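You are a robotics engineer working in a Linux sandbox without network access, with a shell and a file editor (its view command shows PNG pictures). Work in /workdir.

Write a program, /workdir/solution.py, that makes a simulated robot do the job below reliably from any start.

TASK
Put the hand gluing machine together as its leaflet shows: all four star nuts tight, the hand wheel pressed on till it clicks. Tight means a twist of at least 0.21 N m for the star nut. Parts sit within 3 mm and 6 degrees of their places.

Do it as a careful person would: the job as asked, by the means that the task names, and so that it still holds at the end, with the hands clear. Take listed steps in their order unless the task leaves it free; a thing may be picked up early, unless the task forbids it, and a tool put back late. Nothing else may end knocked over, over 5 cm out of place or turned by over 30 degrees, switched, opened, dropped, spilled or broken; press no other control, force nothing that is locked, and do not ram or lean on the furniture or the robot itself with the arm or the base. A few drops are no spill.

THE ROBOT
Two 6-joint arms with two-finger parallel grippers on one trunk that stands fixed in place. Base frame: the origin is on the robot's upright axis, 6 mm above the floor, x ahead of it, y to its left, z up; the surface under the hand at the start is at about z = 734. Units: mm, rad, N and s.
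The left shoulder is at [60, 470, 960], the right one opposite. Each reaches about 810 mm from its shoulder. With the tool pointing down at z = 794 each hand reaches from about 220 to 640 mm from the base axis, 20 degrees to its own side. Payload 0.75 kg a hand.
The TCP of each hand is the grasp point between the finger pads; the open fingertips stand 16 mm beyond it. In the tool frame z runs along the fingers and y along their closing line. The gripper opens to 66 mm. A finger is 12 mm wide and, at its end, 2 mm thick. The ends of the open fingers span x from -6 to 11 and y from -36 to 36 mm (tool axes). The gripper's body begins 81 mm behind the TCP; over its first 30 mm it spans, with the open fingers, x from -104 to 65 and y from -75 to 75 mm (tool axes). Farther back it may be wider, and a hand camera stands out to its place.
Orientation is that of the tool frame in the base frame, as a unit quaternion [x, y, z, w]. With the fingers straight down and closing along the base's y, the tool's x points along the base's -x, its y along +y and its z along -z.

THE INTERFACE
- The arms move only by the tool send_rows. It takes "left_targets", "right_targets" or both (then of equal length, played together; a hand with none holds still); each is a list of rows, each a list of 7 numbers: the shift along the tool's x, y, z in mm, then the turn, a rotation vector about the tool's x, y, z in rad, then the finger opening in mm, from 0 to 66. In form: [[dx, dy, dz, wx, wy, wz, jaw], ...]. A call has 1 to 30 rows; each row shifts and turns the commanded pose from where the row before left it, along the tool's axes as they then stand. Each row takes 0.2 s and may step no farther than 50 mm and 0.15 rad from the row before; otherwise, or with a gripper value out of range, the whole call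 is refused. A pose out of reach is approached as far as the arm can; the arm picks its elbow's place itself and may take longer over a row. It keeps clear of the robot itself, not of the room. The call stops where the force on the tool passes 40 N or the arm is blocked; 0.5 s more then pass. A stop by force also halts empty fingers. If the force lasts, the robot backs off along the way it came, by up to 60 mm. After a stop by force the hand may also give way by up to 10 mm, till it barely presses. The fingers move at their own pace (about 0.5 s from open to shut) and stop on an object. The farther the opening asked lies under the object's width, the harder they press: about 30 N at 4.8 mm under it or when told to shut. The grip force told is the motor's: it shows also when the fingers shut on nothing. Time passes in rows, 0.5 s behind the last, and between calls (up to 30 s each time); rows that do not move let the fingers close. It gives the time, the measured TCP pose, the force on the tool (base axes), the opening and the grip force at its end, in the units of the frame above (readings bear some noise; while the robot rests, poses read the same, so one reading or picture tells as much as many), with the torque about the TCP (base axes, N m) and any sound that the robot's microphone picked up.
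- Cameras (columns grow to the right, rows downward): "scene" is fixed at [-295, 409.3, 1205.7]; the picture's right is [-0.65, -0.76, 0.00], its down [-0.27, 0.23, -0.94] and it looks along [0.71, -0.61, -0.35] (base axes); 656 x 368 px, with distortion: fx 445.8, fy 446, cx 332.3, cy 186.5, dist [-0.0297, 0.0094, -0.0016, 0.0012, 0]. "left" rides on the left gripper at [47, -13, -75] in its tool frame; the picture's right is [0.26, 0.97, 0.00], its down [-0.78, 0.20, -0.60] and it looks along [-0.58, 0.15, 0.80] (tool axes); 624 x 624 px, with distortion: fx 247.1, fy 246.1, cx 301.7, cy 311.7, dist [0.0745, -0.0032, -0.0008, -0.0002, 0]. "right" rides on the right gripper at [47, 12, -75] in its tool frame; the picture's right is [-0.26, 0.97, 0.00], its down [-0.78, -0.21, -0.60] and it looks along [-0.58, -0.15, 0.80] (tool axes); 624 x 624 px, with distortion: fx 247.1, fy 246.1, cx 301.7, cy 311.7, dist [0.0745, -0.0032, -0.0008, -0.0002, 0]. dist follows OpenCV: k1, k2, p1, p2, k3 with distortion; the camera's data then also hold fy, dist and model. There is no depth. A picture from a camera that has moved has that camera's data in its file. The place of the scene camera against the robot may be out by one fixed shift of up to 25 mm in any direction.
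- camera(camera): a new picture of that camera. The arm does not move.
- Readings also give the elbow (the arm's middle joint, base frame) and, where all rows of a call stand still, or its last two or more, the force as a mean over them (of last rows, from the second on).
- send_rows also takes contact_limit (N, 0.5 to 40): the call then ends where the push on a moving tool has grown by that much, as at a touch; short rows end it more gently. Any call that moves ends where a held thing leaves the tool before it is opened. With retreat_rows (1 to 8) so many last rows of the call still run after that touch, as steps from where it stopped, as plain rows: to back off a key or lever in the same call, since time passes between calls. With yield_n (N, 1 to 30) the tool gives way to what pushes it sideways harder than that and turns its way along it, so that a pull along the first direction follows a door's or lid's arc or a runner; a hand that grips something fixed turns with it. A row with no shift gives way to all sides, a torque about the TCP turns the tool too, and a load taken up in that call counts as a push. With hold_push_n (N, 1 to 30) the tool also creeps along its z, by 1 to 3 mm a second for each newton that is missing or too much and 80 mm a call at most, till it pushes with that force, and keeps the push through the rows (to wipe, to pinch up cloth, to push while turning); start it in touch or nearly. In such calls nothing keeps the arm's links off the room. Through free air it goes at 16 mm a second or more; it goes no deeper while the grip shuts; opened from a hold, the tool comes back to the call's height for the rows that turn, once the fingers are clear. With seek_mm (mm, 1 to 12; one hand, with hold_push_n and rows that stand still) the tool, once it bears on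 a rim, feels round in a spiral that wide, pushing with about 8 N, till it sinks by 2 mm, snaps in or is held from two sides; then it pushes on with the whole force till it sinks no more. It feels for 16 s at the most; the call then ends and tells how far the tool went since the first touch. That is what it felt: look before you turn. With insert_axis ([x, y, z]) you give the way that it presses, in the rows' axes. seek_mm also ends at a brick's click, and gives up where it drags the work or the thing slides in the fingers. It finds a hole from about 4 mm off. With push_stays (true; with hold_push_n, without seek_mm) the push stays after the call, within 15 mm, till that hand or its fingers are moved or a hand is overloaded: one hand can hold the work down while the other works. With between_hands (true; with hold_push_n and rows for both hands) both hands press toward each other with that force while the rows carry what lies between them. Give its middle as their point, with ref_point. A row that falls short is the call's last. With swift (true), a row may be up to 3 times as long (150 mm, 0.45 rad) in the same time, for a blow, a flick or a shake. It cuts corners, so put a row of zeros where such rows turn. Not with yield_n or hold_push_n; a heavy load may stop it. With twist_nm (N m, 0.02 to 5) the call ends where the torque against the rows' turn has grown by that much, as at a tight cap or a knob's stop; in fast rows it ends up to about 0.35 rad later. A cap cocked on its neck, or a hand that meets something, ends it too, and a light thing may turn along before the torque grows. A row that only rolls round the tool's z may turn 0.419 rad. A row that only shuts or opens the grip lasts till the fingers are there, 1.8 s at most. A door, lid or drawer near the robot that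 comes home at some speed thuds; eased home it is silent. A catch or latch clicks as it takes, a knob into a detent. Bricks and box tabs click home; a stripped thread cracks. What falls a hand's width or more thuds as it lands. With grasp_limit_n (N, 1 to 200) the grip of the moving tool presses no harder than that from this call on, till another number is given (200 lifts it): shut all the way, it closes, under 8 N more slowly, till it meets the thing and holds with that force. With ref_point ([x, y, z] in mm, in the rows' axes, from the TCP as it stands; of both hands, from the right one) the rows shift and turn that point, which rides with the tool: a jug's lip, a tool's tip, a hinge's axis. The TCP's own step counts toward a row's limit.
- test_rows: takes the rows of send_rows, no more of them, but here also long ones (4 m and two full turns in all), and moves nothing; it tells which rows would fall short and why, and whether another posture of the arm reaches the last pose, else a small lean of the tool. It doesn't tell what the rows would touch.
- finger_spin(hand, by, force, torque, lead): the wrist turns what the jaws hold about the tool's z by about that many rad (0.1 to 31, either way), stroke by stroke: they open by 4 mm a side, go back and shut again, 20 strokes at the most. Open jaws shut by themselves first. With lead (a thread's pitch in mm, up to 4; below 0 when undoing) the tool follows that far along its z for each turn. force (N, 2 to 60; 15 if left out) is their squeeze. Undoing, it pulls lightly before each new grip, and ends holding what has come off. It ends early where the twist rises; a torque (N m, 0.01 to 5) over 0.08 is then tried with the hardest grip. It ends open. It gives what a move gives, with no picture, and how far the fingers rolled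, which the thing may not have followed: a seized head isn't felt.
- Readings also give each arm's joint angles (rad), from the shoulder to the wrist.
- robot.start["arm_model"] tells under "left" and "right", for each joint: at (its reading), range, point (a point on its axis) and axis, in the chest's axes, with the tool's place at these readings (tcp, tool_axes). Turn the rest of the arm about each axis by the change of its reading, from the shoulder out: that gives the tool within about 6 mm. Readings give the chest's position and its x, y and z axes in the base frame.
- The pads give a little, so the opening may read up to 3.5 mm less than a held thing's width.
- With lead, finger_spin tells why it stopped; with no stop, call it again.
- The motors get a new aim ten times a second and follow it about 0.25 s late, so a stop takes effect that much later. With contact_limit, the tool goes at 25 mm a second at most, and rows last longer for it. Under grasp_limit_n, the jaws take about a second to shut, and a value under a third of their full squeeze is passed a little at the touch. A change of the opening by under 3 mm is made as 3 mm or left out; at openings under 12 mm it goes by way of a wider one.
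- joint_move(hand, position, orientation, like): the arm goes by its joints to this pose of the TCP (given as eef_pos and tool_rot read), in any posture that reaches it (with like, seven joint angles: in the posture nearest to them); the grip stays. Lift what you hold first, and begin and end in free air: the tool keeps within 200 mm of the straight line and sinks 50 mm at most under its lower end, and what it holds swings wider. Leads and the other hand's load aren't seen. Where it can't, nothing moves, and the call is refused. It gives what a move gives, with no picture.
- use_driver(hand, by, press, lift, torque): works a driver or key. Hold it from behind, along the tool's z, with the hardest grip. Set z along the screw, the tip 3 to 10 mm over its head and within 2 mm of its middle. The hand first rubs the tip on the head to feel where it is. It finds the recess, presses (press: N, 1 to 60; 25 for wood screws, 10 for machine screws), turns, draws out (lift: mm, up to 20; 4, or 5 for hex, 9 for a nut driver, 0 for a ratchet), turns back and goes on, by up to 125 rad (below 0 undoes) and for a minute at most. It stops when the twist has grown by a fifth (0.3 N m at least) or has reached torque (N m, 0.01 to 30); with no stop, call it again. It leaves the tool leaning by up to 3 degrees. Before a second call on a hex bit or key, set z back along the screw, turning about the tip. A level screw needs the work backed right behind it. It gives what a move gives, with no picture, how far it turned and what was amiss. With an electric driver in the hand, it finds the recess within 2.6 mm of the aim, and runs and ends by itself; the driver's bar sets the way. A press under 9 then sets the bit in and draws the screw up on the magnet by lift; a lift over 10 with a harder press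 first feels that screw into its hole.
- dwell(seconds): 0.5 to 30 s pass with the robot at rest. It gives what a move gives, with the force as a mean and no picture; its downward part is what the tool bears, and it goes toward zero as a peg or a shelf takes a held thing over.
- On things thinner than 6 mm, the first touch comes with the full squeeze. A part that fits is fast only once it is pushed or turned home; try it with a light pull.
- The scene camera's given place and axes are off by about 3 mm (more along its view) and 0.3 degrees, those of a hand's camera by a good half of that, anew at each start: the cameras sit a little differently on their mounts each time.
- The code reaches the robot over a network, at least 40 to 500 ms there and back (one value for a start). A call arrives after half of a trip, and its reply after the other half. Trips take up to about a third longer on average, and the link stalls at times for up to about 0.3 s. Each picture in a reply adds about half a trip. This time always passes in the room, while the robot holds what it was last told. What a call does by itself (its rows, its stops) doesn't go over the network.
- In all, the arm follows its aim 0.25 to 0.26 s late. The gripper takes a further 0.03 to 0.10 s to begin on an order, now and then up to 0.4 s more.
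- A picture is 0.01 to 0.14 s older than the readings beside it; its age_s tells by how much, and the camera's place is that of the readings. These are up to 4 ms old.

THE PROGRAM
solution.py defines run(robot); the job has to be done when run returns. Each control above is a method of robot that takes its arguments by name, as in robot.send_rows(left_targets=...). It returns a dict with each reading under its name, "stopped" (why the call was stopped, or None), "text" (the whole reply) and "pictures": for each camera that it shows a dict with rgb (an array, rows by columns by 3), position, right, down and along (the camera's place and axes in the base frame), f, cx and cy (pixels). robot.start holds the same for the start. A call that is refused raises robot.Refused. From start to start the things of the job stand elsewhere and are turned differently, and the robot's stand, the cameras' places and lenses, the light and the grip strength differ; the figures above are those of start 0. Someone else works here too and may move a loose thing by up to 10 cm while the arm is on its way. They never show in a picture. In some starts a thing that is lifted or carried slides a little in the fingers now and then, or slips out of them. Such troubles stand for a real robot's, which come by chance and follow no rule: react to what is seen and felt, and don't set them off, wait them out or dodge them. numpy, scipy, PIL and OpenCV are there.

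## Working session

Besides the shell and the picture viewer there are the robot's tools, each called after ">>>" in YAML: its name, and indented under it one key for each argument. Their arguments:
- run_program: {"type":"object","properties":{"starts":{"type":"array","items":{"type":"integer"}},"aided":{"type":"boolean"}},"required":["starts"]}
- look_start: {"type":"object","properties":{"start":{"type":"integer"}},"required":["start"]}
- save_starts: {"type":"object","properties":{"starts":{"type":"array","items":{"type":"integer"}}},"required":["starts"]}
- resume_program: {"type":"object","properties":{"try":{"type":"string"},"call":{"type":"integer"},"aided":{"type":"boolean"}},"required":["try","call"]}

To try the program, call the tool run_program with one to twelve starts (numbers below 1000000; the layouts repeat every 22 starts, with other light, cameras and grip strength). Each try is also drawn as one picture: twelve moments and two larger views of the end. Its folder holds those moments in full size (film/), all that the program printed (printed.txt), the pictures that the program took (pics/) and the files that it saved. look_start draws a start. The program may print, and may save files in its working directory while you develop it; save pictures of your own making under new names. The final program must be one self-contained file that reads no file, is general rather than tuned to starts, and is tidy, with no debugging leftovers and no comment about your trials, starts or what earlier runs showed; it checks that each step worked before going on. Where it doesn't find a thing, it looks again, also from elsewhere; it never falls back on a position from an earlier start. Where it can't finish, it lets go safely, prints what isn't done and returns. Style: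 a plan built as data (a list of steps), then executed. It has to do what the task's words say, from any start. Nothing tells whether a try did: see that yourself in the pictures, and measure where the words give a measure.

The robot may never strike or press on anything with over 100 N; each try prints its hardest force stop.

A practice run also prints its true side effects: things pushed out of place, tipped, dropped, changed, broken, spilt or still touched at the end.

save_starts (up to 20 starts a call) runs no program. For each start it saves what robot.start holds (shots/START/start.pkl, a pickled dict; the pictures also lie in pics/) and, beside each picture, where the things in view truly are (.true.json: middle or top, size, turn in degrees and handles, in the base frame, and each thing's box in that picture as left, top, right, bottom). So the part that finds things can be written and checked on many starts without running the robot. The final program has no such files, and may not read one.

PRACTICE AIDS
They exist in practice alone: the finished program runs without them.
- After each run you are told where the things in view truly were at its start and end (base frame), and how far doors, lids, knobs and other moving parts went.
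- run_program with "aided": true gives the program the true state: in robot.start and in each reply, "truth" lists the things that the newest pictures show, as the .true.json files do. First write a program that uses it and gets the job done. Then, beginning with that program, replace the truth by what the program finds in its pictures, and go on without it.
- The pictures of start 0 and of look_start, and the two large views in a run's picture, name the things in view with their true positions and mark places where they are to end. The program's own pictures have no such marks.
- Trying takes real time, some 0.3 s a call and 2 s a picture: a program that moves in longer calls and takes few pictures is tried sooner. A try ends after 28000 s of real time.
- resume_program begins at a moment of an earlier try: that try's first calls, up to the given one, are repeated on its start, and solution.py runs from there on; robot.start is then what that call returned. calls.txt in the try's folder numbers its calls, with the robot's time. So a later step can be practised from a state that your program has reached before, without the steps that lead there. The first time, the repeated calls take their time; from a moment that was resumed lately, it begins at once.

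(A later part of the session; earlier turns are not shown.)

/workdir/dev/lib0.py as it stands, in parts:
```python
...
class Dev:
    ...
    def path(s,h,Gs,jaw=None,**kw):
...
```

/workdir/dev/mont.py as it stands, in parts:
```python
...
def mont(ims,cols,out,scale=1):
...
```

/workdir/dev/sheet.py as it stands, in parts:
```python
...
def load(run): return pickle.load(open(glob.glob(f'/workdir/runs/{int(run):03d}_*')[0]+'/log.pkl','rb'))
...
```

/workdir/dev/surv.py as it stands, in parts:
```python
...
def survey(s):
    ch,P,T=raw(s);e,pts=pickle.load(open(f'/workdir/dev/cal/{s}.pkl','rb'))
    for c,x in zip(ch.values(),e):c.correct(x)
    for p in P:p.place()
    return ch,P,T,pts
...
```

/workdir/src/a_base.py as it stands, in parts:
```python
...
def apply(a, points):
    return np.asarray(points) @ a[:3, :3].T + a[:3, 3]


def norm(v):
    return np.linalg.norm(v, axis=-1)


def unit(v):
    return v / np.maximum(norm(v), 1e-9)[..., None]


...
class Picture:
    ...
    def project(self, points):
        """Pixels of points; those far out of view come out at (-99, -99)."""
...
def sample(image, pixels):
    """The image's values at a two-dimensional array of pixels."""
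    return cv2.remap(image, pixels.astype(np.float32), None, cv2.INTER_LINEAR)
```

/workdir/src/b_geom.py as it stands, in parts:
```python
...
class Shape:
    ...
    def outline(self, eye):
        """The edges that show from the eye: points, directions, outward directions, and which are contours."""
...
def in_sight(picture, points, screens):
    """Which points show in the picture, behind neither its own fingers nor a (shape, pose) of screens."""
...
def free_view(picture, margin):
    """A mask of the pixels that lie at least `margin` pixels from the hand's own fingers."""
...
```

```bash
cd /workdir && cat src/b_geom.py src/c_arm.py
```

```text
from a_base import *
# ---------------------------------------------------------------- shapes

class Shape:
    """A union of convex solids, each given by its corners, with round holes (middle, normal, radius)."""

    def __init__(self, solids, holes=(), step=2.0):
        self.corners = np.vstack(solids)
        self.low, self.high = self.corners.min(0), self.corners.max(0)
        self.middle = (self.low + self.high) / 2
        self.radius = norm(self.corners - self.middle).max()
        hulls = [ConvexHull(solid) for solid in solids]
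        faces = [np.unique(hull.equations.round(4), axis=0) for hull in hulls]
        self.faces = np.vstack(faces)
        self.first = np.cumsum([0] + [len(f) for f in faces[:-1]])
        edges = np.concatenate([self.hull_edges(hull, step) for hull in hulls])
        point, _, one, other = edges.transpose(1, 0, 2)
        free = (self.distance(point + 0.3 * one - 0.1 * other) > 0) & (self.distance(point + 0.3 * other - 0.1 * one) > 0)
        self.edges = np.concatenate([edges[free]] + [self.hole_edges(*hole) for hole in holes])
        self.cloud = thinned(np.vstack([self.corners, point]), 4.0)

    @staticmethod
    def hull_edges(hull, step):
        """Samples along a solid's edges: point, direction, and the normals of the two faces that meet."""
        found = []
        for i, k in itertools.product(range(len(hull.simplices)), range(3)):
            one, other = hull.equations[[i, hull.neighbors[i, k]], :3]
            if hull.neighbors[i, k] > i and one @ other < 0.995:
                a, b = hull.points[np.delete(hull.simplices[i], k)]
                count = max(1, int(norm(b - a) / step))
                found += [(a + (b - a) * (n + 0.5) / count, unit(b - a), one, other) for n in range(count)]
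        return np.array(found)

    @staticmethod
    def hole_edges(middle, normal, radius):
        spokes = rot(np.outer(np.arange(24) * 15 * DEG, normal)) @ X
        return np.array([(middle + radius * s, np.cross(normal, s), normal, normal) for s in spokes])

    def distance(self, points):
        """How far points lie outside the shape, at the least; negative inside."""
        heights = points @ self.faces[:, :3].T + self.faces[:, 3]
        return np.maximum.reduceat(heights, self.first, axis=-1).min(-1)

    def hides(self, eye, points):
        """Whether the shape stands between the eye and each of the points."""
        at_eye = self.faces[:, :3] @ eye + self.faces[:, 3]
        rate = (points - eye) @ self.faces[:, :3].T + 1e-9
        cross = -at_eye / rate
        enter = np.maximum.reduceat(np.where(rate < 0, cross, 0), self.first, axis=1)
        leave = np.minimum.reduceat(np.where(rate > 0, cross, 1), self.first, axis=1)
        return (enter < leave).any(1)

    def outline(self, eye):
        """The edges that show from the eye: points, directions, outward directions, and which are contours."""
        point, along, one, other = self.edges.transpose(1, 0, 2)
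        view = unit(eye - point)
        front, back = (view * one).sum(1), (view * other).sum(1)
        fold = (one * other).sum(1)
        contour = front * back < 0
        keep = contour | ((np.minimum(front, back) > 0.12) & ((fold < 0.6) | (fold > 0.999)))
        return point[keep], along[keep], unit(one + other)[keep], contour[keep]


def thinned(points, cell):
    return points[np.unique(np.floor(points / cell), axis=0, return_index=True)[1]]


def box(x, y, z):
    """Corners of a box; each side is a pair of bounds or a half width."""
    return np.array(list(itertools.product(*[(-v, v) if np.isscalar(v) else v for v in (x, y, z)])), float)


def turned(profile, x=0.0, y=0.0, sides=20):
    """Corners of an upright round solid from (height, radius) pairs."""
    angles = np.arange(sides) * 2 * np.pi / sides
    return np.array([(x + r * np.cos(a), y + r * np.sin(a), z) for z, r in profile for a in angles])


def along_y(profile, sides=24):
    return turned(profile, sides=sides)[:, [0, 2, 1]]


def stacked(*levels):
    """Corners of a solid from rectangles (x bounds, y bounds, height)."""
    return np.vstack([box(x, y, (z,)) for x, y, z in levels])


def mirrored(solid, axes):
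    """The solid and its mirror images across the named axes."""
    return [solid * [sx, sy, 1] for sx in ((1, -1) if "x" in axes else (1,)) for sy in ((1, -1) if "y" in axes else (1,))]


def lobes(count, inner, outer, low, high):
    """The solids of a star-shaped knob."""
    half = np.pi / count
    lobe = np.array([(r * np.cos(a), r * np.sin(a), z) for z in (low, high)
                     for a, r in ((0, -1), (-half, inner), (-half / 5, outer), (half / 5, outer), (half, inner))])
    return [lobe @ rot(2 * half * k * Z).T for k in range(count)]


def finger_solids(opening):
    finger = stacked(((-0.5, 9.5), (0, 2), 16), ((-21, 23), (5, 26), -35), ((-28, 29), (7, 29), -52), (20, (7, 30), -78))
    return mirrored(finger + opening / 2 * Y, "y")


BODY = [box(20, 76, (-101, -76)), box((-40, 32), 42, (-135, -80)), box((-119, -38), 25, (-142, -96)),
        box((20, 66), 25, (-95, -67)), turned([(-230, 44), (-130, 44)], sides=8)]


@functools.cache
def hand_shape(opening, with_body=True):
    return Shape(finger_solids(opening) + (BODY if with_body else []), step=8.0)


# ---------------------------------------------------------------- fitting models to pictures

def in_sight(picture, points, screens):
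    """Which points show in the picture, behind neither its own fingers nor a (shape, pose) of screens."""
    seen = picture.inside(picture.project(points))
    for shape, place in [(hand_shape(round(picture.opening - 2.5), False), picture.tool), *screens]:
        local, eye = apply(inv(place), points), apply(inv(place), picture.eye)
        near = seen & (norm(np.cross(unit(local - eye), shape.middle - eye)) < shape.radius)
        if near.any():
            seen[near] = ~shape.hides(eye, local[near])
    return seen


def free_view(picture, margin):
    """A mask of the pixels that lie at least `margin` pixels from the hand's own fingers."""
    mask = np.ones(picture.rgb.shape[:2], np.uint8)
    mask[-35:] = 0
    for finger in finger_solids(picture.opening):
        points = np.concatenate([np.linspace(a, b, 12) for a, b in itertools.combinations(finger, 2)])
        pixels = picture.project(apply(picture.tool, points))
        cv2.fillConvexPoly(mask, cv2.convexHull(pixels[pixels[:, 0] != -99].astype(np.int32)), 0)
    return cv2.erode(mask, np.ones((2 * margin + 1, 2 * margin + 1)))


def edge_matches(picture, shape, place, screens, reach):
    """Looks across each edge of the placed shape for edges in the picture, up to `reach` mm away.

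    Returns for each edge sample how its pixel moves across the edge with a shift and a turn of
    the shape, pixels per mm, and the offsets and strengths of the picture's edges beside it.
    """
    point, along, outward, _ = shape.outline(apply(inv(place), picture.eye))
    seen = in_sight(picture, apply(place, point + 0.6 * outward), [(shape, place), *screens])
    point, along = point[seen], along[seen]
    if len(point) < 8:
        return None
    pixel = picture.project(apply(place, point))
    moves = np.stack([picture.project(apply(place, point + 0.1 * axis)) - pixel for axis in (X, Y, Z)], -1) * 10
    tangent = np.einsum("nij,nj->ni", moves, along)
    scale = np.sqrt((moves ** 2).sum((1, 2)) / 2)
    weight = np.minimum(norm(tangent) / scale, 1)
    tangent = unit(tangent)
    normal = tangent[:, ::-1] * [1, -1]
    slope = np.einsum("ni,nij->nj", normal, moves)
    span = min(reach * np.median(scale) + 2, 25)
    steps = np.arange(-span, span + 0.1, 0.5)
    strip = pixel[:, None] + steps[:, None] * normal[:, None]
    gx, gy = (sample(g, strip) for g in picture.gradients())
    across = norm(gx * normal[:, :1, None] + gy * normal[:, 1:, None])
    aside = norm(gx * tangent[:, :1, None] + gy * tangent[:, 1:, None])
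    before, here, after = across[:, :-2], across[:, 1:-1], across[:, 2:]
    peak = (here > before) & (here >= after) & (here > 1.5 * aside[:, 1:-1]) & picture.inside(strip[:, 1:-1])
    offset = steps[1:-1] + 0.25 * (after - before) / np.maximum(2 * here - before - after, 1e-6)
    strength = peak * here ** 2 / (here ** 2 + 25)
    best = np.argsort(-strength, axis=1)[:, :6]
    return (np.hstack([slope, np.cross(point - shape.middle, slope)]), scale, weight,
            np.take_along_axis(offset * peak, best, 1), np.take_along_axis(strength, best, 1))


def moved_by(shape, place, change):
    """The pose after a shift and a turn about the shape's middle, in the shape's own axes."""
    return place @ pose(shape.middle + change[:3], change[3:]) @ pose(-shape.middle)


def fit(shape, place, pictures, slack, axes=None, screens=(), reach=3.0, prior=None):
    """Fits a shape's pose to the edges in the pictures; returns it with a score from 0 to 1.

    `slack` tells how far the pose may well lie from `prior`, as shifts and turns in `axes`.
    """
    prior = place if prior is None else prior
    axes = pose(apply(prior, shape.middle)) if axes is None else axes

    def strain(candidate):
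        error = inv(axes) @ candidate @ inv(prior) @ axes
        return np.r_[error[:3, 3], rotvec(error)] / slack

    score = 0.0
    for span in (reach, max(reach / 3, 1.0), 0.8):
        matches = [m for m in (edge_matches(p, shape, place, screens, span) for p in pictures) if m]
        if not matches:
            return place, 0.0
        slopes, scale, weight, offset, strength = (np.concatenate(m) for m in zip(*matches))
        pull = strain(place)
        spring = np.column_stack([strain(moved_by(shape, place, 1e-4 * e)) - pull for e in np.eye(6)]) * 1e4
        change = np.zeros(6)
        for share in np.geomspace(0.7, 0.15, 10):
            width = np.maximum(share * span * scale, 0.7)[:, None]
            belief = strength * np.exp(-0.5 * ((offset - (slopes @ change)[:, None]) / width) ** 2)
            aim = (belief * offset).sum(1) / (belief.sum(1) + 1e-9)
            trust = weight * belief.sum(1) / (belief.sum(1) + 0.5) / np.maximum(width[:, 0], 1.2) ** 2
            change = np.linalg.solve((slopes.T * trust) @ slopes + spring.T @ spring,
                                     slopes.T @ (trust * aim) - spring.T @ pull)
        miss = (offset - (slopes @ change)[:, None]) / np.maximum(0.5 * scale, 0.9)[:, None]
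        score = weight @ (strength * np.exp(-0.5 * miss ** 2)).max(1) / (weight.sum() + 3)
        place = moved_by(shape, place, change)
    return place, score
from b_geom import *
# ---------------------------------------------------------------- moving an arm

class Arm:
    """Moves one arm along joint paths, leading each joint by what its friction makes it trail."""

    SAG = np.array([0, 10, -2, 5, 2, -3]) * 1e-3
    PLAY = np.array([2, 15, 9, 3, 3, 2]) * 1e-3

    def __init__(self, robot, name):
        self.robot, self.name = robot, name
        self.chain = Chain(robot.start, name)
        self.aim = self.chain.read_pose(robot.start)
        self.opening = OPEN
        self.sag, self.way = self.SAG.copy(), np.zeros(6)
        self.read(robot.start)
        self.goal = self.angles

    def read(self, reply):
        self.reply = reply
        rough = self.chain.forward(np.array(reply[self.name + "_joint angles"])[Chain.JOINTS])
        self.angles = self.chain.inverse(pose(reply[self.name + "_eef_pos"], rough[:3, :3]))[0]
        self.width = reply[self.name + "_grip_width"]

    @property
    def q(self):
        return self.angles + self.chain.offset

    @property
    def tool(self):
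        return self.chain.forward(self.q)

    def picture(self):
        data = self.robot.camera(camera=self.name)["pictures"][self.name]
        angles = self.chain.inverse(read_camera(data) @ inv(self.chain.mount))[0]
        return Picture(data, self.chain, angles, self.width)

    def send(self, aims, rest=2, **options):
        """Sends the rows that take the commanded pose through the aims, and `rest` still ones."""
        poses = [self.aim]
        for aim in aims:
            last = poses[-1]
            count = int(max(np.divide(gap(last, aim), (48, 0.145)))) + 1
            poses += [between(last, aim, (n + 1) / count) for n in range(count)]
        poses += poses[-1:] * rest
        steps = [inv(a) @ b for a, b in zip(poses, poses[1:])]
        rows = [[*map(float, step[:3, 3]), *map(float, rotvec(step)), float(self.opening)] for step in steps]
        for first in range(0, len(rows), 30):
            self.read(self.robot.send_rows(**{self.name + "_targets": rows[first:first + 30]}, **options))
            if self.reply["stopped"]:
                self.aim, self.goal = self.chain.forward(self.angles), self.angles
                raise Trouble(f"the {self.name} arm was stopped: {self.reply['stopped']}")
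        self.aim = poses[-1]

    def follow(self, path, free=True, rest=2, **options):
        """Goes through true joint angles, one row each.  In free air it learns how far the joints trail."""
        aims, before = [], self.angles
        for goal in np.asarray(path) - self.chain.offset:
            self.way = np.clip(self.way + (goal - self.goal) / 6e-4, -1, 1)
            self.goal = goal
            aims.append(goal - self.sag + self.way * self.PLAY)
        self.send(self.chain.forward(np.array(aims)), rest, **options)
        if free:
            self.sag = self.sag + self.angles - self.goal
            self.goal = self.angles

    def paced(self, postures, speed):
        """Rows along a chain of postures, easing in and out, at about `speed` mm a row at most."""
        postures = np.array(postures)
        tools = self.chain.forward(postures)
        turns = norm(rotvec(inv(tools[:-1]) @ tools[1:]))
        lengths = np.r_[0, np.cumsum(np.maximum(norm(np.diff(tools[:, :3, 3], axis=0)), 280 * turns) + 1e-6)]
        count = int(lengths[-1] / speed) + 3
        rates = np.minimum(np.minimum(np.arange(count), np.arange(count)[::-1]) + 1, 3)
        marks = np.cumsum(rates) / rates.sum() * lengths[-1]
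        return np.column_stack([np.interp(marks, lengths, column) for column in postures.T])
```

```bash
cd /workdir && cat src/d_calib.py src/e_models.py dev/rec.py dev/surv.py dev/gt.py
```

```text
from c_arm import *
# ---------------------------------------------------------------- calibration

def features(picture):
    """Rays and descriptors of the picture's distinct spots, away from the hand's own fingers."""
    finder = cv2.SIFT_create(1800, contrastThreshold=0.012, enable_precise_upscale=True)
    spots, looks = finder.detectAndCompute(cv2.cvtColor(picture.rgb, cv2.COLOR_RGB2GRAY), free_view(picture, 22))
    if len(spots) < 2:
        return np.zeros((0, 3)), np.zeros((0, 128), np.float32)
    return picture.rays([spot.pt for spot in spots]), np.sqrt(looks / looks.sum(1, keepdims=True))


def matched(pictures, found, tolerance):
    """Pairs of rays that show the same spot: the two pictures' numbers and the two rays."""
    numbers, rays = [], []
    for i, j in itertools.combinations(range(len(pictures)), 2):
        a, b = (found[k][0] @ pictures[k].pose[:3, :3].T for k in (i, j))
        base = pictures[j].eye - pictures[i].eye
        if norm(base) < 50 or min(len(a), len(b)) < 2:
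            continue
        alike = found[i][1] @ found[j][1].T
        alike *= abs(unit(np.cross(base, a)).astype(np.float32) @ b.T.astype(np.float32)) < max(tolerance, 0.1)
        rows, best = np.arange(len(a)), alike.argmax(1)
        first = alike[rows, best]
        mutual = first >= alike.max(0)[best]
        alike[rows, best] = 0
        good = mutual & (first > 0.85) & (1 - first < 0.5 * (1 - alike.max(1)))
        good &= (abs((unit(np.cross(base, a)) * b[best]).sum(1)) < tolerance) & ((a - b[best]) @ unit(base) > 0.03)
        if good.sum() >= 8:
            numbers += [(i, j)] * good.sum()
            rays.append(np.stack([found[i][0][good], found[j][0][best[good]]], 1))
    if not rays:
        raise Trouble("the pictures have nothing in common")
    return np.array(numbers), np.concatenate(rays)


def calibrate(chains, pictures):
    """Finds the joints' offsets and the cameras' true seats, so that all pictures agree with each other.

    Returns the spots that the pictures have in common, as points in the room.
    """
    usual = np.tile([0.008] * 3 + [0.045] * 3 + [2.5] * 3 + [0.003] * 3 + [2.5] * 3 + [0.005] * 3, len(chains))
    found = [features(picture) for picture in pictures]

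    def sight_lines(x):
        for chain, errors in zip(chains, (x * usual).reshape(len(chains), -1)):
            chain.correct(errors)
        for picture in pictures:
            picture.place()
        poses = np.array([picture.pose for picture in pictures])[numbers]
        a, b = np.einsum("nkij,nkj->kni", poses[..., :3, :3], rays)
        return poses[:, 0, :3, 3], poses[:, 1, :3, 3] - poses[:, 0, :3, 3], a, b

    def misses(x):
        _, base, a, b = sight_lines(x)
        return 250 * (np.cross(base, a) * b).sum(1) / np.hypot(norm(np.cross(base, a)), norm(np.cross(base, b)))

    x = np.concatenate([chain.errors for chain in chains]) / usual
    for tolerance, widths in ((0.2, np.geomspace(15, 0.7, 14)), (0.015, np.geomspace(1.5, 0.5, 12))):
        numbers, rays = matched(pictures, found, tolerance)
        _, pair, counts = np.unique(numbers, axis=0, return_inverse=True, return_counts=True)
        for width in widths:
            miss = misses(x)
            slopes = np.column_stack([misses(x + 1e-3 * e) - miss for e in np.eye(len(x))]) * 1e3
            trust = 1 / (1 + counts[pair] / 80) / (1 + (miss / width) ** 2 / 4) ** 2 / width ** 2
            x = x - np.linalg.solve((slopes.T * trust) @ slopes + np.eye(len(x)), slopes.T @ (trust * miss) + x)
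        miss = misses(x)
    if (abs(miss) < 0.5).mean() < 0.5:
        raise Trouble("the arms could not be calibrated")
    eye, base, a, b = sight_lines(x)
    across = np.cross(a, b)
    depth = (np.cross(base, b) * across).sum(1) / (across ** 2).sum(1)
    calibrate.info = len(miss), np.median(abs(miss)), np.bincount(numbers[abs(miss) < 1].ravel())  #DEV
    return (eye + depth[:, None] * a)[(abs(miss) < 0.6) & (norm(across) > 0.15)]
from d_calib import *
# ---------------------------------------------------------------- the machine and its parts
# In each model x runs from the machine's front to its back, y along the rollers and z up.

def frame_shape():
    def pin(x, y):
        return turned([(71, 3.9), (81, 3.9), (84, 2.5)], x, y, 12)

    post = stacked(((13.5, 50.1), (77.05, 90.85), 9.6), ((13.5, 40.6), (77.05, 90.85), 138.1),
                   ((17.2, 40.6), (78.95, 88.95), 142.2))
    fourfold = [post, turned([(141, 3.7), (165.3, 3.7), (166.3, 2.9)], 29, 84, 12), box((30.6, 36.7), (50.2, 62), (9, 19))]
    twofold = [box(14, (77.05, 90.85), (9, 25.8)), box((-67.5, -40.6), (38.4, 51.4), (9, 72.1)), pin(-54, 45),
               box((40.5, 67.6), (21.6, 34.4), (9, 72.1)), pin(54, 28)]
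    return Shape([box(79, 109, (0, 10.6))] + [s for solid in fourfold for s in mirrored(solid, "xy")]
                 + [s for solid in twofold for s in mirrored(solid, "y")], step=3.0)


def block_shape():
    def horn(x, y):
        return stacked(((3.5, x), y, 28.3), ((6.4, x), y, 31.4), ((6.4, x), y, 38.2), ((7.9, x), y, 41))

    flange = (7.65, 11.4)
    return Shape([box(12.9, 8.1, (0.5, 28.4))] + mirrored(box(17.7, flange, (0.5, 28.4)), "y")
                 + mirrored(horn(17.7, flange), "xy") + mirrored(horn(12.9, 8.1), "x"))


def roller_solids(end):
    return [along_y([(-63.7, 20), (63.7, 20)]), along_y([(-72, 4.9), (-69.3, 8), (69.3, 8), (72, 4.9)]),
            along_y([(-end, 3.9), (1.5 - end, 4.9), (97.8, 4.9)])]


def comb_shape():
    teeth = [np.vstack([box((-34,), (y - 1.3, y + 1.3), (0, 3.8)), box((-23.1,), (y - 4, y + 4), (0, 3.8))])
             for y in np.arange(-60, 61, 8)]
    return Shape([box((-23.2, 23), 64, (0, 3.8)), box((8.5, 19.6), 15.6, (1, 17.7))] + teeth,
                 [(np.array([0, y, 3.8]), Z, 4.3) for y in (-28, 28)])


SHAPES = {
    "frame": frame_shape(),
    "block": block_shape(),
    "trough": Shape([box(29, 69, (0, 2))] + mirrored(box((28, 29.6), 69.4, (0, 35.7)), "x")
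                    + mirrored(box(29.6, (67.8, 69.4), (0, 35.7)), "y")),
    "steel roller": Shape(roller_solids(123.7) + [along_y([(-97, 4.9), (-99.7, 8), (-102.8, 8)])]),
    "rubber roller": Shape(roller_solids(97.8)),
    "pad": Shape([box(12.9, 8.1, (0, 17.6)), turned([(17, 4.1), (24, 4.1), (27, 2.6)], sides=12)]
                 + mirrored(box(17.7, (7.65, 11.4), (0, 17.6)), "y")),
    "spring": Shape([turned([(0, 8.8), (15.7, 8.8)])], [(15.7 * Z, Z, 4.5)]),
    "bar": Shape([np.vstack([box(42.9, 7, (0, 9.6)), box(38.9, 11, (0, 9.6))])],
                 [(np.array([x, 0, 9.6]), Z, 4.6) for x in (-29, 29)]),
    "nut": Shape(lobes(7, 13, 14.9, 6.4, 18) + [turned([(0, 8.4), (7, 8.4)])], [(18 * Z, Z, 4.15)]),
    "comb": comb_shape(),
    "plate": Shape([box((-23, 34), 63.9, (0, 4.1))] + mirrored(box((-23, 22), (59.4, 63.9), (4, 17.7)), "y"),
                   [(np.array([0, y, 4.1]), Z, 4.3) for y in (-45, 45)]),
    "wheel": Shape([s[:, [0, 2, 1]] for s in lobes(12, 23.8, 27.7, -7, 7)] + [along_y([(0, 12), (15, 12)])],
                   [(-7 * Y, -Y, 5.4), (15 * Y, Y, 5.4)]),
}
import pickle,time,cv2,numpy as np
class Rec:
    "robot proxy that logs every call"
    def __init__(s,robot):
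        s._r=robot;s.start=robot.start;s.Refused=robot.Refused;s.f=open('rec.pkl','wb');s.n=0;s.real=0;s._put(('start',{},robot.start,0))
    def _put(s,x): pickle.dump(x,s.f);s.f.flush()
    def __getattr__(s,name):
        if name.startswith('__'): raise AttributeError(name)
        def call(**kw):
            t=time.time();r=getattr(s._r,name)(**kw);t=time.time()-t;s.n+=1;s.real+=t;s._put((name,kw,r,t));return r
        return call
def records(run,start='*'):
    import glob
    f=open(glob.glob(f'/workdir/runs/{int(run):03d}_start{start}')[0]+'/rec.pkl','rb');out=[]
    while True:
        try: out.append(pickle.load(f))
        except Exception: return out
import sys,glob,time;sys.path[:0]=['/workdir/src']
from d_calib import *
from rec import *
from mont import mont
np.set_printoptions(suppress=True,precision=1,linewidth=220)
def raw(s):
    R=records(11 if s in(2,18) else 12 if s<11 else 13,s);st=R[0][2]
    ch={h:Chain(st,h) for h in('left','right')};P=[];T={}
    for n,k,r,t in R:
        if n=='camera':
            h=k['camera'];c=ch[h];d=r['pictures'][h];P.append(Picture(d,c,c.inverse(read_camera(d)@inv(c.mount))[0],66));P[-1].id=len(P)-1;P[-1].read=last
            for x in r['truth']:T[tuple(x['centre'])]=x
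        else:last=r
    return ch,P,list(T.values())
def survey(s):
    ch,P,T=raw(s);e,pts=pickle.load(open(f'/workdir/dev/cal/{s}.pkl','rb'))
    for c,x in zip(ch.values(),e):c.correct(x)
    for p in P:p.place()
    return ch,P,T,pts
if __name__=='__main__':
    m=np.r_[[1e3]*6,1,1,1,[1e3]*3,1,1,1,[1e3]*3]
    for s in eval(sys.argv[1]):
        ch,P,T=raw(s);t=time.time();pts=calibrate(list(ch.values()),P)
        pickle.dump(([c.errors for c in ch.values()],pts),open(f'/workdir/dev/cal/{s}.pkl','wb'))
        n,med,cnt=calibrate.info
        print(s,'%.0fs'%(time.time()-t),n,'%.2f'%med,np.sort(cnt)[:4],' '.join('%.1f'%v for v in ch['left'].errors*m),'|',' '.join('%.1f'%v for v in ch['right'].errors*m))
# fit every truth-listed part from its true place -> reference poses and colour samples
from surv import *
from e_models import *
NM={'small glue trough':('trough',0),'steel glue roller':('steel roller',27),'rubber top roller':('rubber roller',27),'bearing block':('block',0),'pressure pad':('pad',0),'rubber spring':('spring',0),'bridge bar':('bar',0),'star nut':('nut',0),'stripper comb':('comb',12),'feed plate':('plate',12)}
if __name__=='__main__':
  for s in eval(sys.argv[1]):
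    ch,P,T,pts=survey(s);zt=np.mean([t['centre'][2]-t['size'][2]/2 for t in T if NM[t['name']][1]==0]);out=[]
    off=np.zeros(3)
    for t in T:
        k,z=NM[t['name']];sh=SHAPES[k];c=np.array(t['centre']);best=(None,-1)
        Q=sorted([p for p in P if in_sight(p,c[None],[])[0]],key=lambda p:norm(p.eye-c))[:8]
        for yaw in ([0,180] if k=='steel roller' else [0] if k in('rubber roller','nut') else [90,270] if k in('comb','plate') else [90]):
            G=pose(off+[c[0],c[1],zt+z],(t['yaw']+yaw)*DEG*Z)@pose(-sh.middle*[1,1,0]);sl=np.array([10,10,5,.003,.003,.2])
            G,sc=fit(sh,G,Q,sl,reach=7);G,sc=fit(sh,G,Q,sl,reach=2)
            if sc>best[1]:best=(G,sc,yaw)
        out.append((k,best[0],best[1],c,best[2],apply(best[0],sh.middle*[1,1,0])-[c[0],c[1],zt+z]))
        off=np.median([o[5] for o in out],0)
    pickle.dump(out,open(f'cal/gt{s}.pkl','wb'))
    g=[o for o in out if o[2]>.45];C=np.array([o[3] for o in g]);D=np.array([o[5] for o in g]);A=np.c_[np.ones(len(g)),(C[:,:2]-[450,-150])/1e3];x=np.linalg.lstsq(A,D)[0]
    print(s,'shift',x[0],'dx',x[1],'dy',x[2],'res',(D-A@x).std(0),'%.3f'%np.mean([o[2] for o in out]),[(o[0],round(float(o[2]),2)) for o in out if o[2]<.5])
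```

View /workdir/dev/leaflet.png

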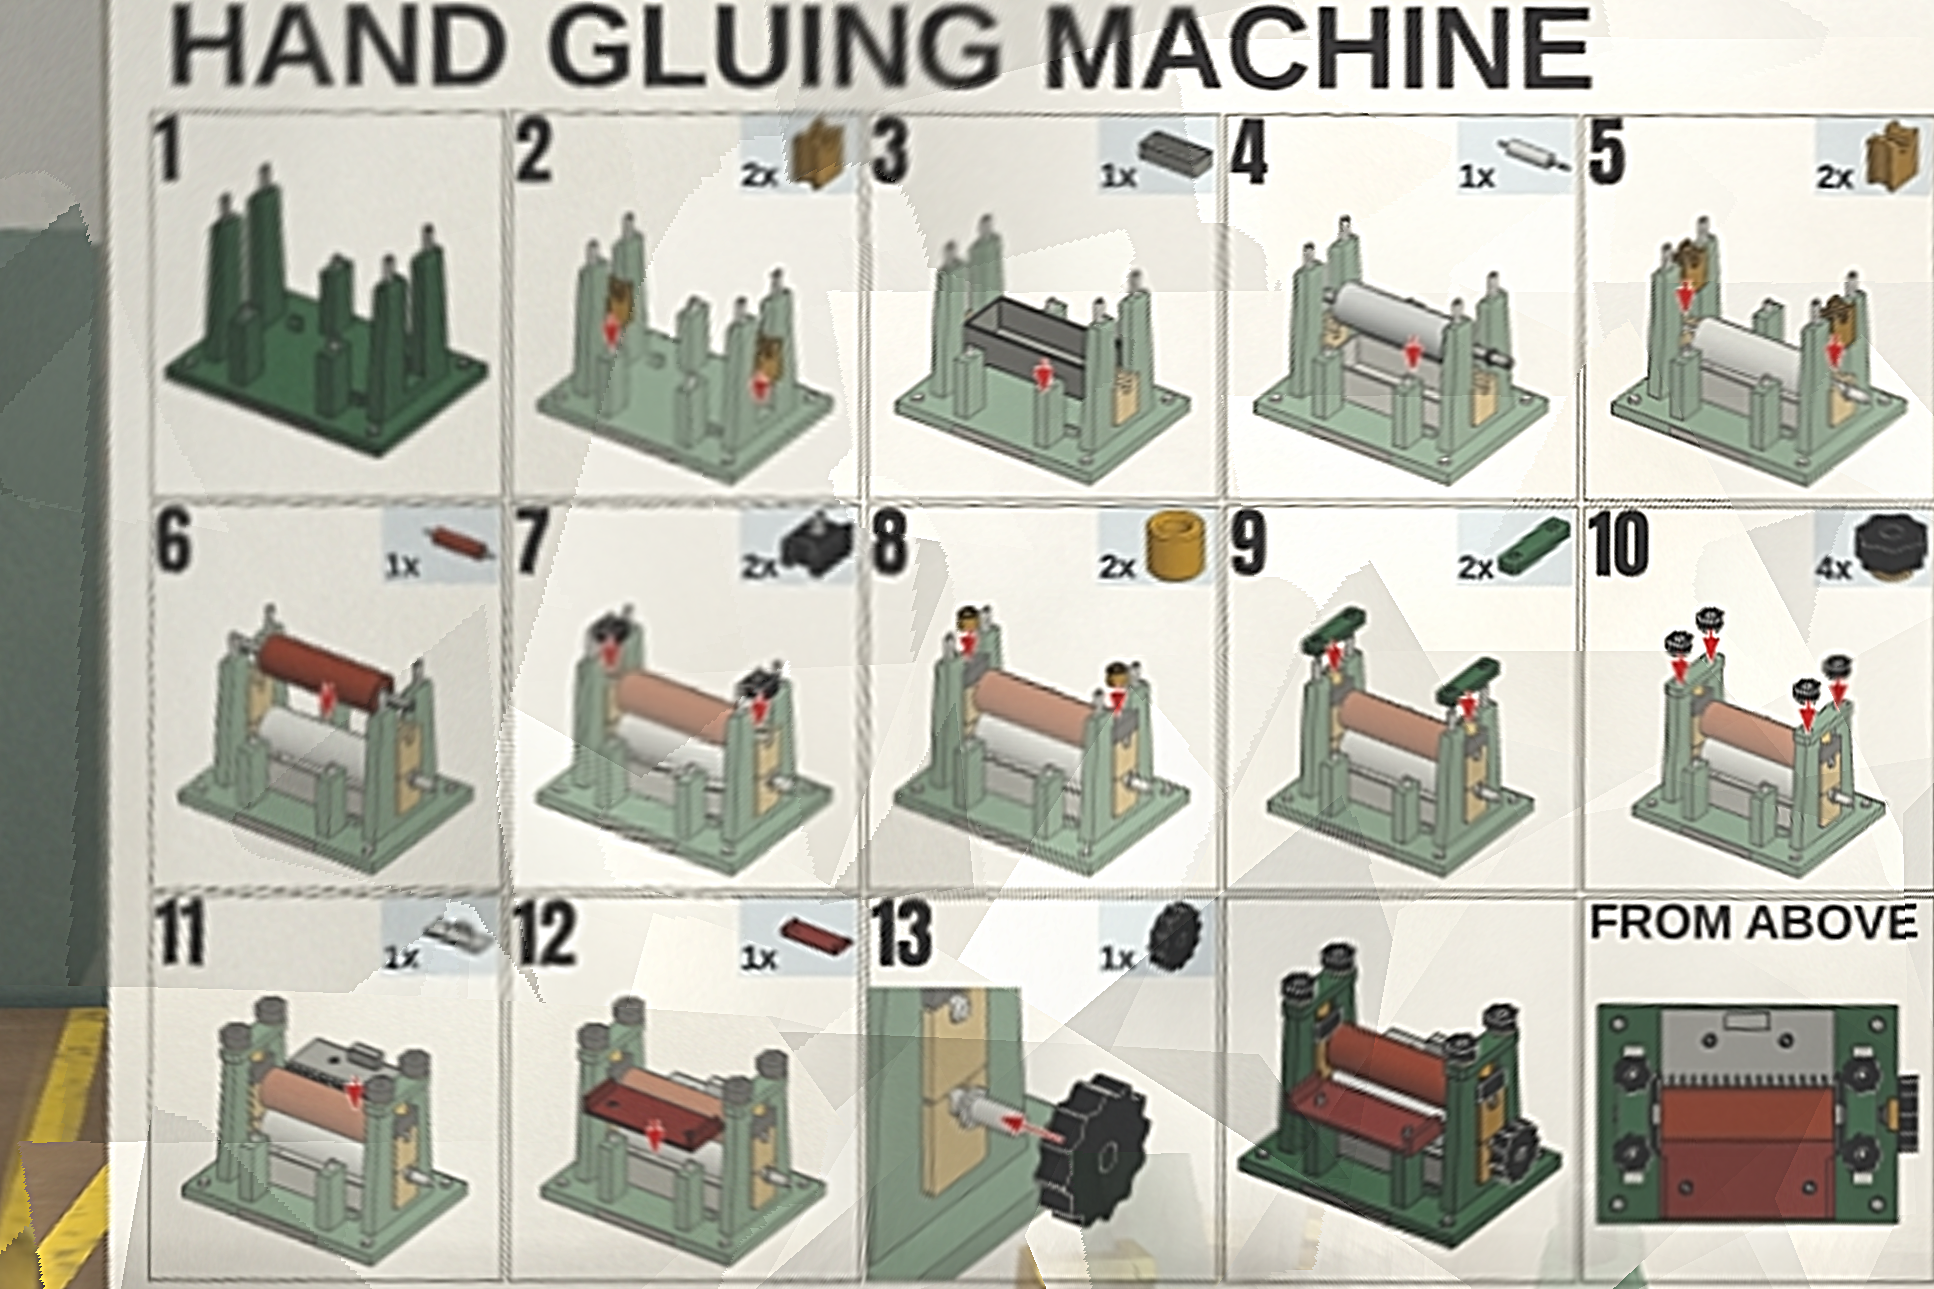

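```bash
cd /workdir && cat dev/cal2.py dev/mont.py; sed -n 1,25p dev/mfit.py; cat solution.py; ls runs runs/012_start0
```

```text
from tcal import *
from mont import mont
def calibrated(runs):
    ch,P=getpics([6,7]+runs)
    m=np.r_[[1e3]*6,1,1,1,[1e3]*3]
    for c in ch.values():
        M=np.mean([inv(p.tool)@read_camera(p.raw) for p in P if p.chain is c and p.id[0]<8],0);c.mount=pose(M[:3,3],Rotation.from_matrix(M[:3,:3]).as_matrix())
    for p in P: p.angles=p.chain.inverse(read_camera(p.raw)@inv(p.chain.mount))[0]
    ch['left'].errors=np.array([8.15,-3.34,5.11,-39.06,-9.09,33.13,-3.73,1.78,1.39,-.69,-.72,-.81])/m
    ch['right'].errors=np.array([12.45,1.38,-7.17,-20.98,-12.61,35.26,1.25,-.88,-3.05,.24,3.49,2.53])/m
    for p in P:p.place()
    return {p.id:p for p in P}
def plane(p,F,o,a,b,ra,rb,s,grid=10,gamma=1):
    A,B=np.meshgrid(np.arange(ra[0],ra[1],s),np.arange(rb[1],rb[0],-s));W=apply(F,np.array(o)+A[...,None]*np.array(a)+B[...,None]*np.array(b))
    im=cv2.remap(p.rgb[...,::-1],p.project(W).astype('f4'),None,cv2.INTER_CUBIC);im=(255*(im/255)**gamma).astype('u1')
    if grid:
        ov=im.copy()
        for v in range(-1000,1000,grid):
            x=int(round((v-ra[0])/s));y=int(round((rb[1]-v)/s))
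            cv2.line(ov,(x,0),(x,9999),(255,255,0));cv2.line(ov,(0,y),(9999,y),(255,255,0))
        im=cv2.addWeighted(im,.75,ov,.25,0)
        for v in range(-1000,1000,grid*(2 if grid/s<36 else 1)):
            cv2.putText(im,str(v),(int((v-ra[0])/s)-8,12),0,.4,(0,0,255));cv2.putText(im,str(v),(0,int((rb[1]-v)/s)+4),0,.4,(0,0,255))
    return im
import cv2,sys,numpy as np
def mont(ims,cols,out,scale=1):
    ims=[cv2.imread(i) if isinstance(i,str) else i for i in ims]
    h=max(i.shape[0] for i in ims);w=max(i.shape[1] for i in ims)
    rows=(len(ims)+cols-1)//cols
    M=np.zeros((rows*h,cols*w,3),np.uint8)
    for k,i in enumerate(ims):
        M[k//cols*h:k//cols*h+i.shape[0],k%cols*w:k%cols*w+i.shape[1]]=i
    if scale!=1: M=cv2.resize(M,None,fx=scale,fy=scale,interpolation=cv2.INTER_AREA if scale<1 else cv2.INTER_CUBIC)
    cv2.imwrite(out,M)
if __name__=='__main__':
    mont(sys.argv[4:],int(sys.argv[2]),sys.argv[1],float(sys.argv[3]))
from cal2 import *
from b_geom import *
def draw(p,things,center=None,half=None,n=600,gamma=.75,screens=()):
    C=p.eye;sh,pl=things[0];c=apply(pl,sh.middle) if center is None else np.array(center,float);half=half or sh.radius*1.25
    d=unit(c-C);a=unit(np.cross(d,Z));b=np.cross(a,d)
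    im=plane(p,np.eye(4),c,a,b,(-half,half),(-half,half),2*half/n,0,gamma)[:n,:n].copy()
    for sh,pl in things:
        pt,al,out,_=sh.outline(apply(inv(pl),C));ok=in_sight(p,apply(pl,pt+.6*out),list(things)+list(screens));W=apply(pl,pt[ok])-C
        W=W*(norm(c-C)/(W@d))[:,None]
        for x,y in zip((W@a+half)*n/2/half,(half-W@b)*n/2/half):
            if abs(x)<9999 and abs(y)<9999: cv2.circle(im,(int(x*16),int(y*16)),14,(255,0,255),-1,cv2.LINE_AA,4)
    cv2.putText(im,str(getattr(p,'id','')),(0,14),0,.5,(0,255,255));return im
def pfit(build,par,insts,fixed=(),its=(2,1.5,1,.8,.6),step=2.,slack=[5,5,3,.01,.01,.2]):
    "insts: list of [pose, pictures, screens]"
    names=[k for k in par if k not in fixed];par=dict(par);p0=dict(par)
    for span in its:
        sol,hol=build(**par);sh=Shape(sol,hol,step);rows=[];rhs=[];n=len(names);N=n+6*len(insts)
        for k,I in enumerate(insts):
            if span==its[0]: I[0],sc=fit(sh,I[0],I[1],np.array(slack),screens=I[2],reach=4)
        # derivative of each edge sample by each parameter
        pt=sh.edges[:,0];D=np.zeros((len(pt),n,3));Vs=np.vstack(sol);o=np.cumsum([0]+[len(s) for s in sol]);seg=[]
        for s,oo in zip(sol,o):
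            h=ConvexHull(s);seg+=[tuple(sorted(oo+np.delete(t,k))) for t in h.simplices for k in range(3)]
        seg=np.array(list(set(seg)));A=Vs[seg[:,0]];B=Vs[seg[:,1]]-A
        bi=np.zeros(len(pt),int);bt=np.zeros(len(pt))
import sys; sys.path[:0]=['/workdir/dev','/workdir/src']
from c_arm import *
from rec import *
SURVEY={'left':[(300, 150, 1030, 135, -45, -15), (450, 250, 1030, 165, -30, 0), (450, 250, 1030, 180, -30, 15), (400, 50, 980, -165, -45, -15), (350, 200, 980, -90, -15, 15), (450, -50, 980, -75, 30, 15), (400, -50, 980, 105, -30, 0), (300, 200, 980, 0, -15, -30), (450, 300, 1030, 15, 0, -30)],
'right':[(450, -400, 980, -75, -15, 30), (450, -250, 980, -105, -45, 0), (450, -100, 980, -75, 30, 15), (450, -500, 1000, 180, -30, -15), (400, -650, 980, -165, -45, 15), (350, -500, 1030, -135, -45, 15), (300, -650, 980, -150, -45, -15), (350, -600, 980, 15, -30, 0), (250, -650, 1030, -15, 30, 30), (400, -650, 980, 105, -15, -30), (450, -150, 980, 120, -15, 0), (400, 0, 980, -150, -45, -15), (250, -200, 1030, -165, -45, 15), (300, -300, 980, 135, -30, -30), (300, -500, 980, 90, -45, 0)]}
def run(robot):
    robot=Rec(robot)
    A={h:Arm(robot,h) for h in SURVEY}
    def go(a,G,rest=3): a.follow(a.paced(np.linspace(a.q,a.chain.inverse(G)[0],20),38),rest=rest)
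    def park(a): go(a,pose([330,a.chain.shoulder[1],1050],pointing_down(0)),0)
    park(A['right'])
    for h,a in A.items():
        for v in SURVEY[h]:
            go(a,pose(v[:3],pointing_down(*np.array(v[3:])*DEG)));a.picture()
        if h=='left':park(a)
    print(robot.n,robot.real)
runs:
003_start1
004_start0
005_start0
006_start2
007_start2
008_start2
009_start2
010_start2
011_start18
011_start2
012_start0
012_start1
012_start10
012_start3
012_start4
012_start5
012_start6
012_start7
012_start8
012_start9
013_start11
013_start12
013_start13
013_start14
013_start15
013_start16
013_start17
013_start19
013_start20
013_start21

runs/012_start0:
calls.txt
film
film.png
pics
printed.txt
rec.pkl
solution.py
```

```bash
cd /workdir/dev && cat > view.py <<'EOF'
import sys;sys.path[:0]=['/workdir/src','/workdir/dev']
from e_models import *
from mont import mont
np.set_printoptions(suppress=True,precision=1,linewidth=220)
def plane(p,F,o,a,b,ra,rb,s,grid=10,gamma=1):
    A,B=np.meshgrid(np.arange(ra[0],ra[1],s),np.arange(rb[1],rb[0],-s));W=apply(F,np.array(o)+A[...,None]*np.array(a)+B[...,None]*np.array(b))
    im=cv2.remap(p.rgb[...,::-1],p.project(W).astype('f4'),None,cv2.INTER_CUBIC);im=(255*(im/255)**gamma).astype('u1')
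    if grid:
        ov=im.copy()
        for v in range(-1000,1000,grid):
            x=int(round((v-ra[0])/s));y=int(round((rb[1]-v)/s))
            cv2.line(ov,(x,0),(x,9999),(255,255,0));cv2.line(ov,(0,y),(9999,y),(255,255,0))
        im=cv2.addWeighted(im,.75,ov,.25,0)
        for v in range(-1000,1000,grid*(2 if grid/s<36 else 1)):
            cv2.putText(im,str(v),(int((v-ra[0])/s)-8,12),0,.4,(0,0,255));cv2.putText(im,str(v),(0,int((rb[1]-v)/s)+4),0,.4,(0,0,255))
    return im
def draw(p,things,center=None,half=None,n=600,gamma=.75,screens=(),label=None):
    C=p.eye
    if center is None: c=apply(things[0][1],things[0][0].middle)
    else: c=np.array(center,float)
    half=half or things[0][0].radius*1.25
    d=unit(c-C);a=unit(np.cross(d,Z));b=np.cross(a,d)
    im=plane(p,np.eye(4),c,a,b,(-half,half),(-half,half),2*half/n,0,gamma)[:n,:n].copy()
    for sh,pl in things:
        pt,al,out,_=sh.outline(apply(inv(pl),C));ok=in_sight(p,apply(pl,pt+.6*out),list(things)+list(screens));W=apply(pl,pt[ok])-C
        W=W*(norm(c-C)/(W@d))[:,None]
        for x,y in zip((W@a+half)*n/2/half,(half-W@b)*n/2/half):
            if abs(x)<9999 and abs(y)<9999: cv2.circle(im,(int(x*16),int(y*16)),12,(255,0,255),-1,cv2.LINE_AA,4)
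    cv2.putText(im,str(getattr(p,'id','') if label is None else label),(0,14),0,.5,(0,255,255));return im
def overlay(p,things):
    im=p.rgb[...,::-1].copy()
    for sh,pl in things:
        pt,al,out,_=sh.outline(apply(inv(pl),p.eye));ok=in_sight(p,apply(pl,pt+.6*out),[(sh,pl)])
        for x,y in p.project(apply(pl,pt[ok])): im[int(y+.5),int(x+.5)]=(255,0,255)
    cv2.putText(im,str(getattr(p,'id','')),(0,14),0,.5,(0,255,255));return im
def ortho(P,z,s=1.0,xr=(100,800),yr=(-850,450)):
    "median plan view; robot at the bottom"
    B,A=np.meshgrid(np.arange(yr[1],yr[0],-s),np.arange(xr[1],xr[0],-s));W=np.dstack([A,B,0*A+z]);ims=[];ws=[]
    for p in P:
        px=p.project(W);m=sample(free_view(p,6),px)>0;d=p.eye-W;w=m*(d[...,2]/norm(d))**6
        ims.append(sample(p.rgb,px));ws.append(w.astype('f4'))
    ws=np.array(ws);im=sum(i*w[...,None] for i,w in zip(ims,ws))/(ws.sum(0)[...,None]+1e-9)
    return np.ascontiguousarray(im[...,::-1].astype('u1'))
EOF
cat > t3.py <<'EOF'
from surv import *
from view import *
s=int(sys.argv[1]);ch,P,T,pts=survey(s)
mont([overlay(p,[]) for p in P],6,'/tmp/a.png',.53)
EOF
python t3.py 5
```

```text
(no output)
```

View /tmp/a.png

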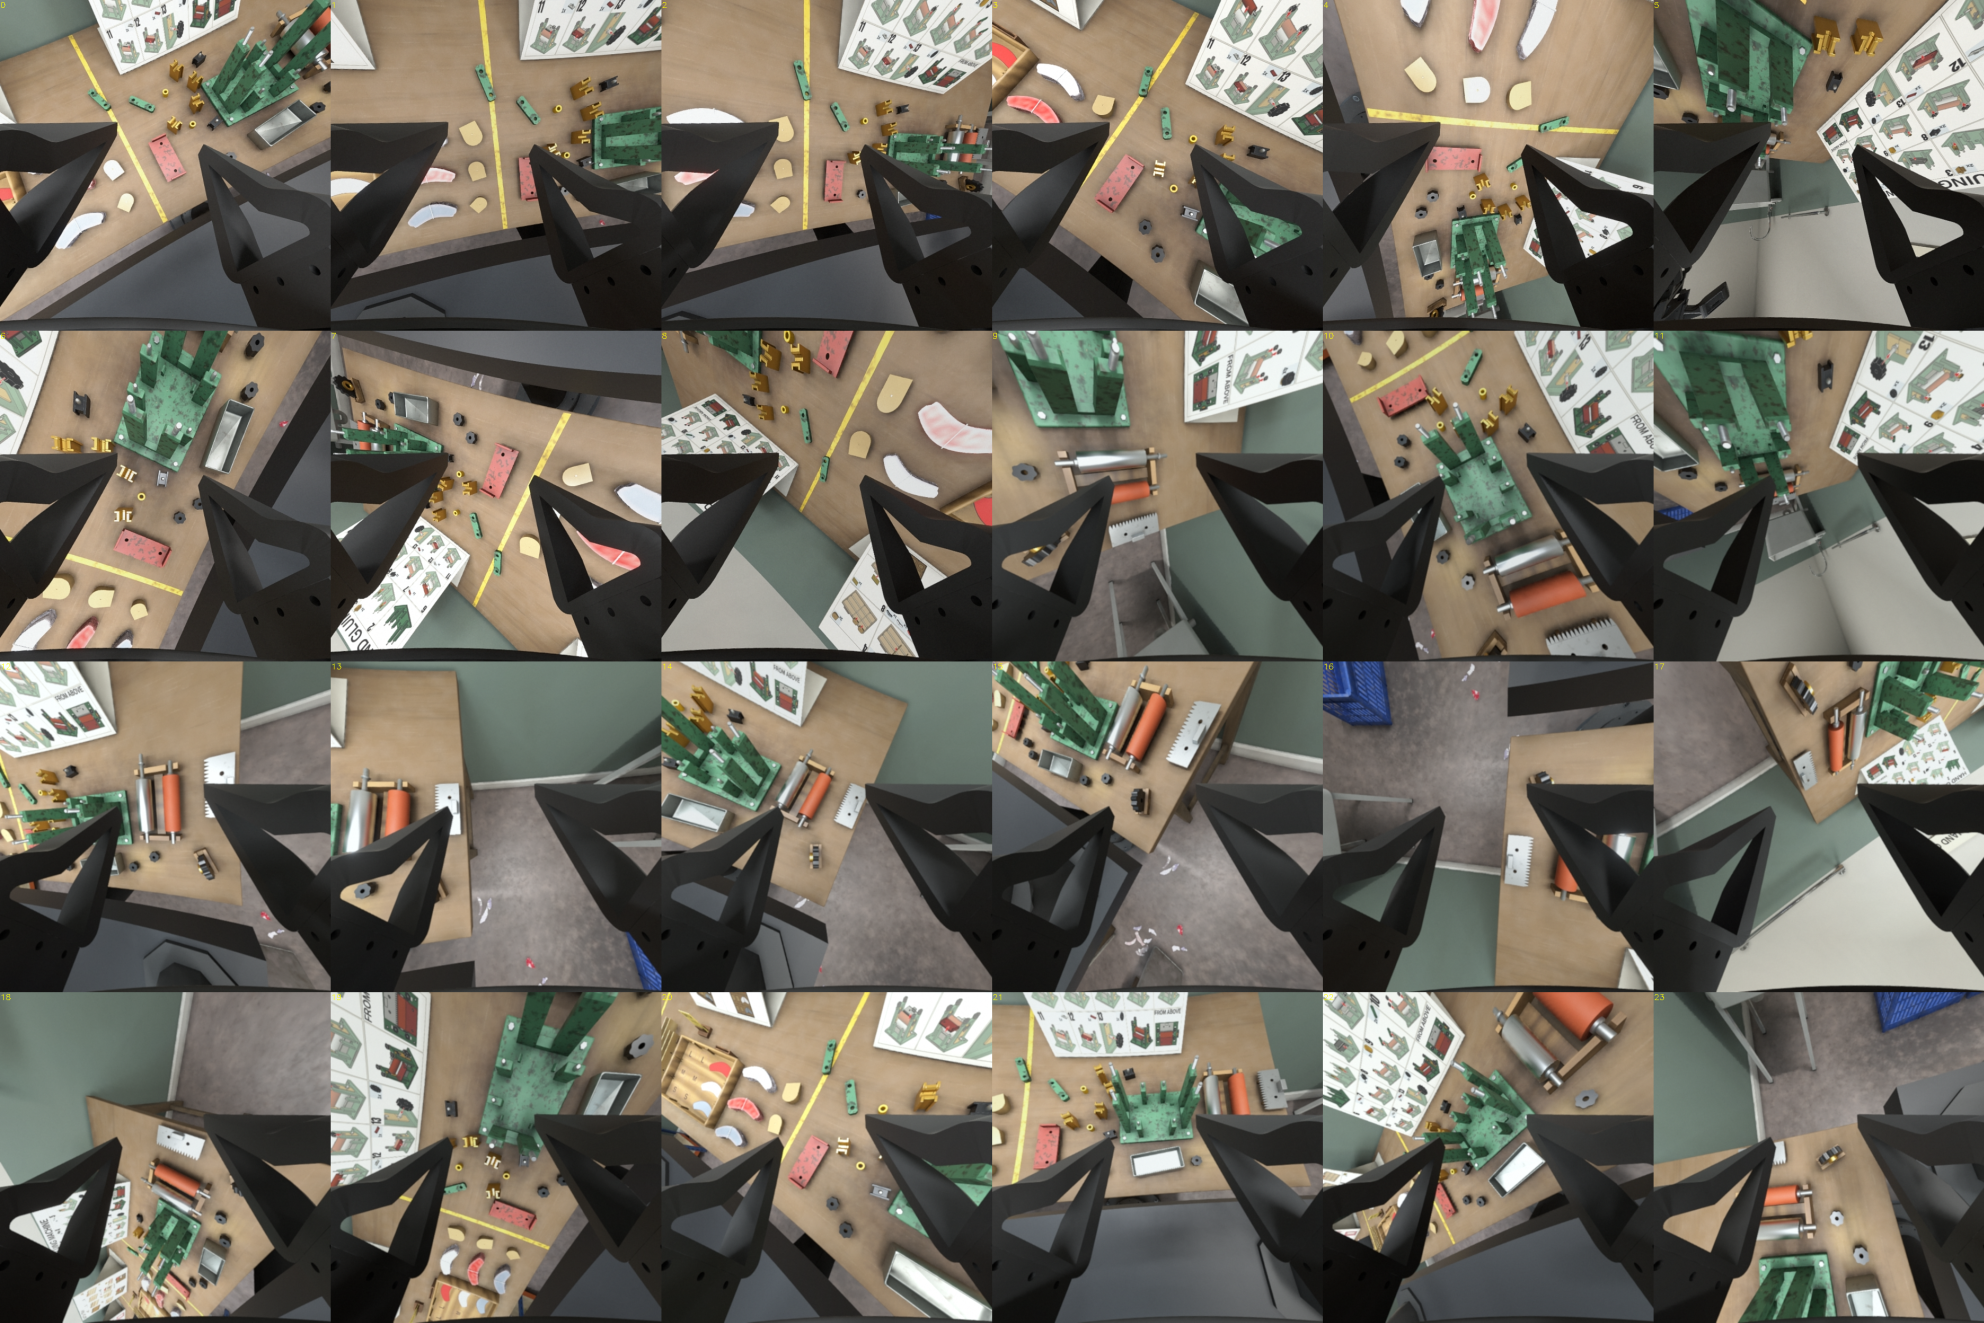

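```bash
cd /workdir/dev && cat > t4.py <<'EOF'
from surv import *
from view import *
import pickle
for s in eval(sys.argv[1]):
    ch,P,T,pts=survey(s);g=pickle.load(open(f'cal/gt{s}.pkl','rb'));zt=np.median([o[1][2,3] for o in g if o[0] in('block','pad','bar','spring')])
    im=ortho(P,zt+8,2.0,(60,800),(-850,450));cv2.putText(im,str(s),(0,20),0,.8,(0,255,255),2);cv2.imwrite(f'/tmp/o{s}.png',im)
EOF
export OMP_NUM_THREADS=1; python t4.py 'range(11)' & python t4.py 'range(11,22)'; wait; python mont.py /tmp/a.png 3 1 /tmp/o{0..11}.png;  python mont.py /tmp/b.png 3 1 /tmp/o{12..21}.png
```

```text
(no output)
```

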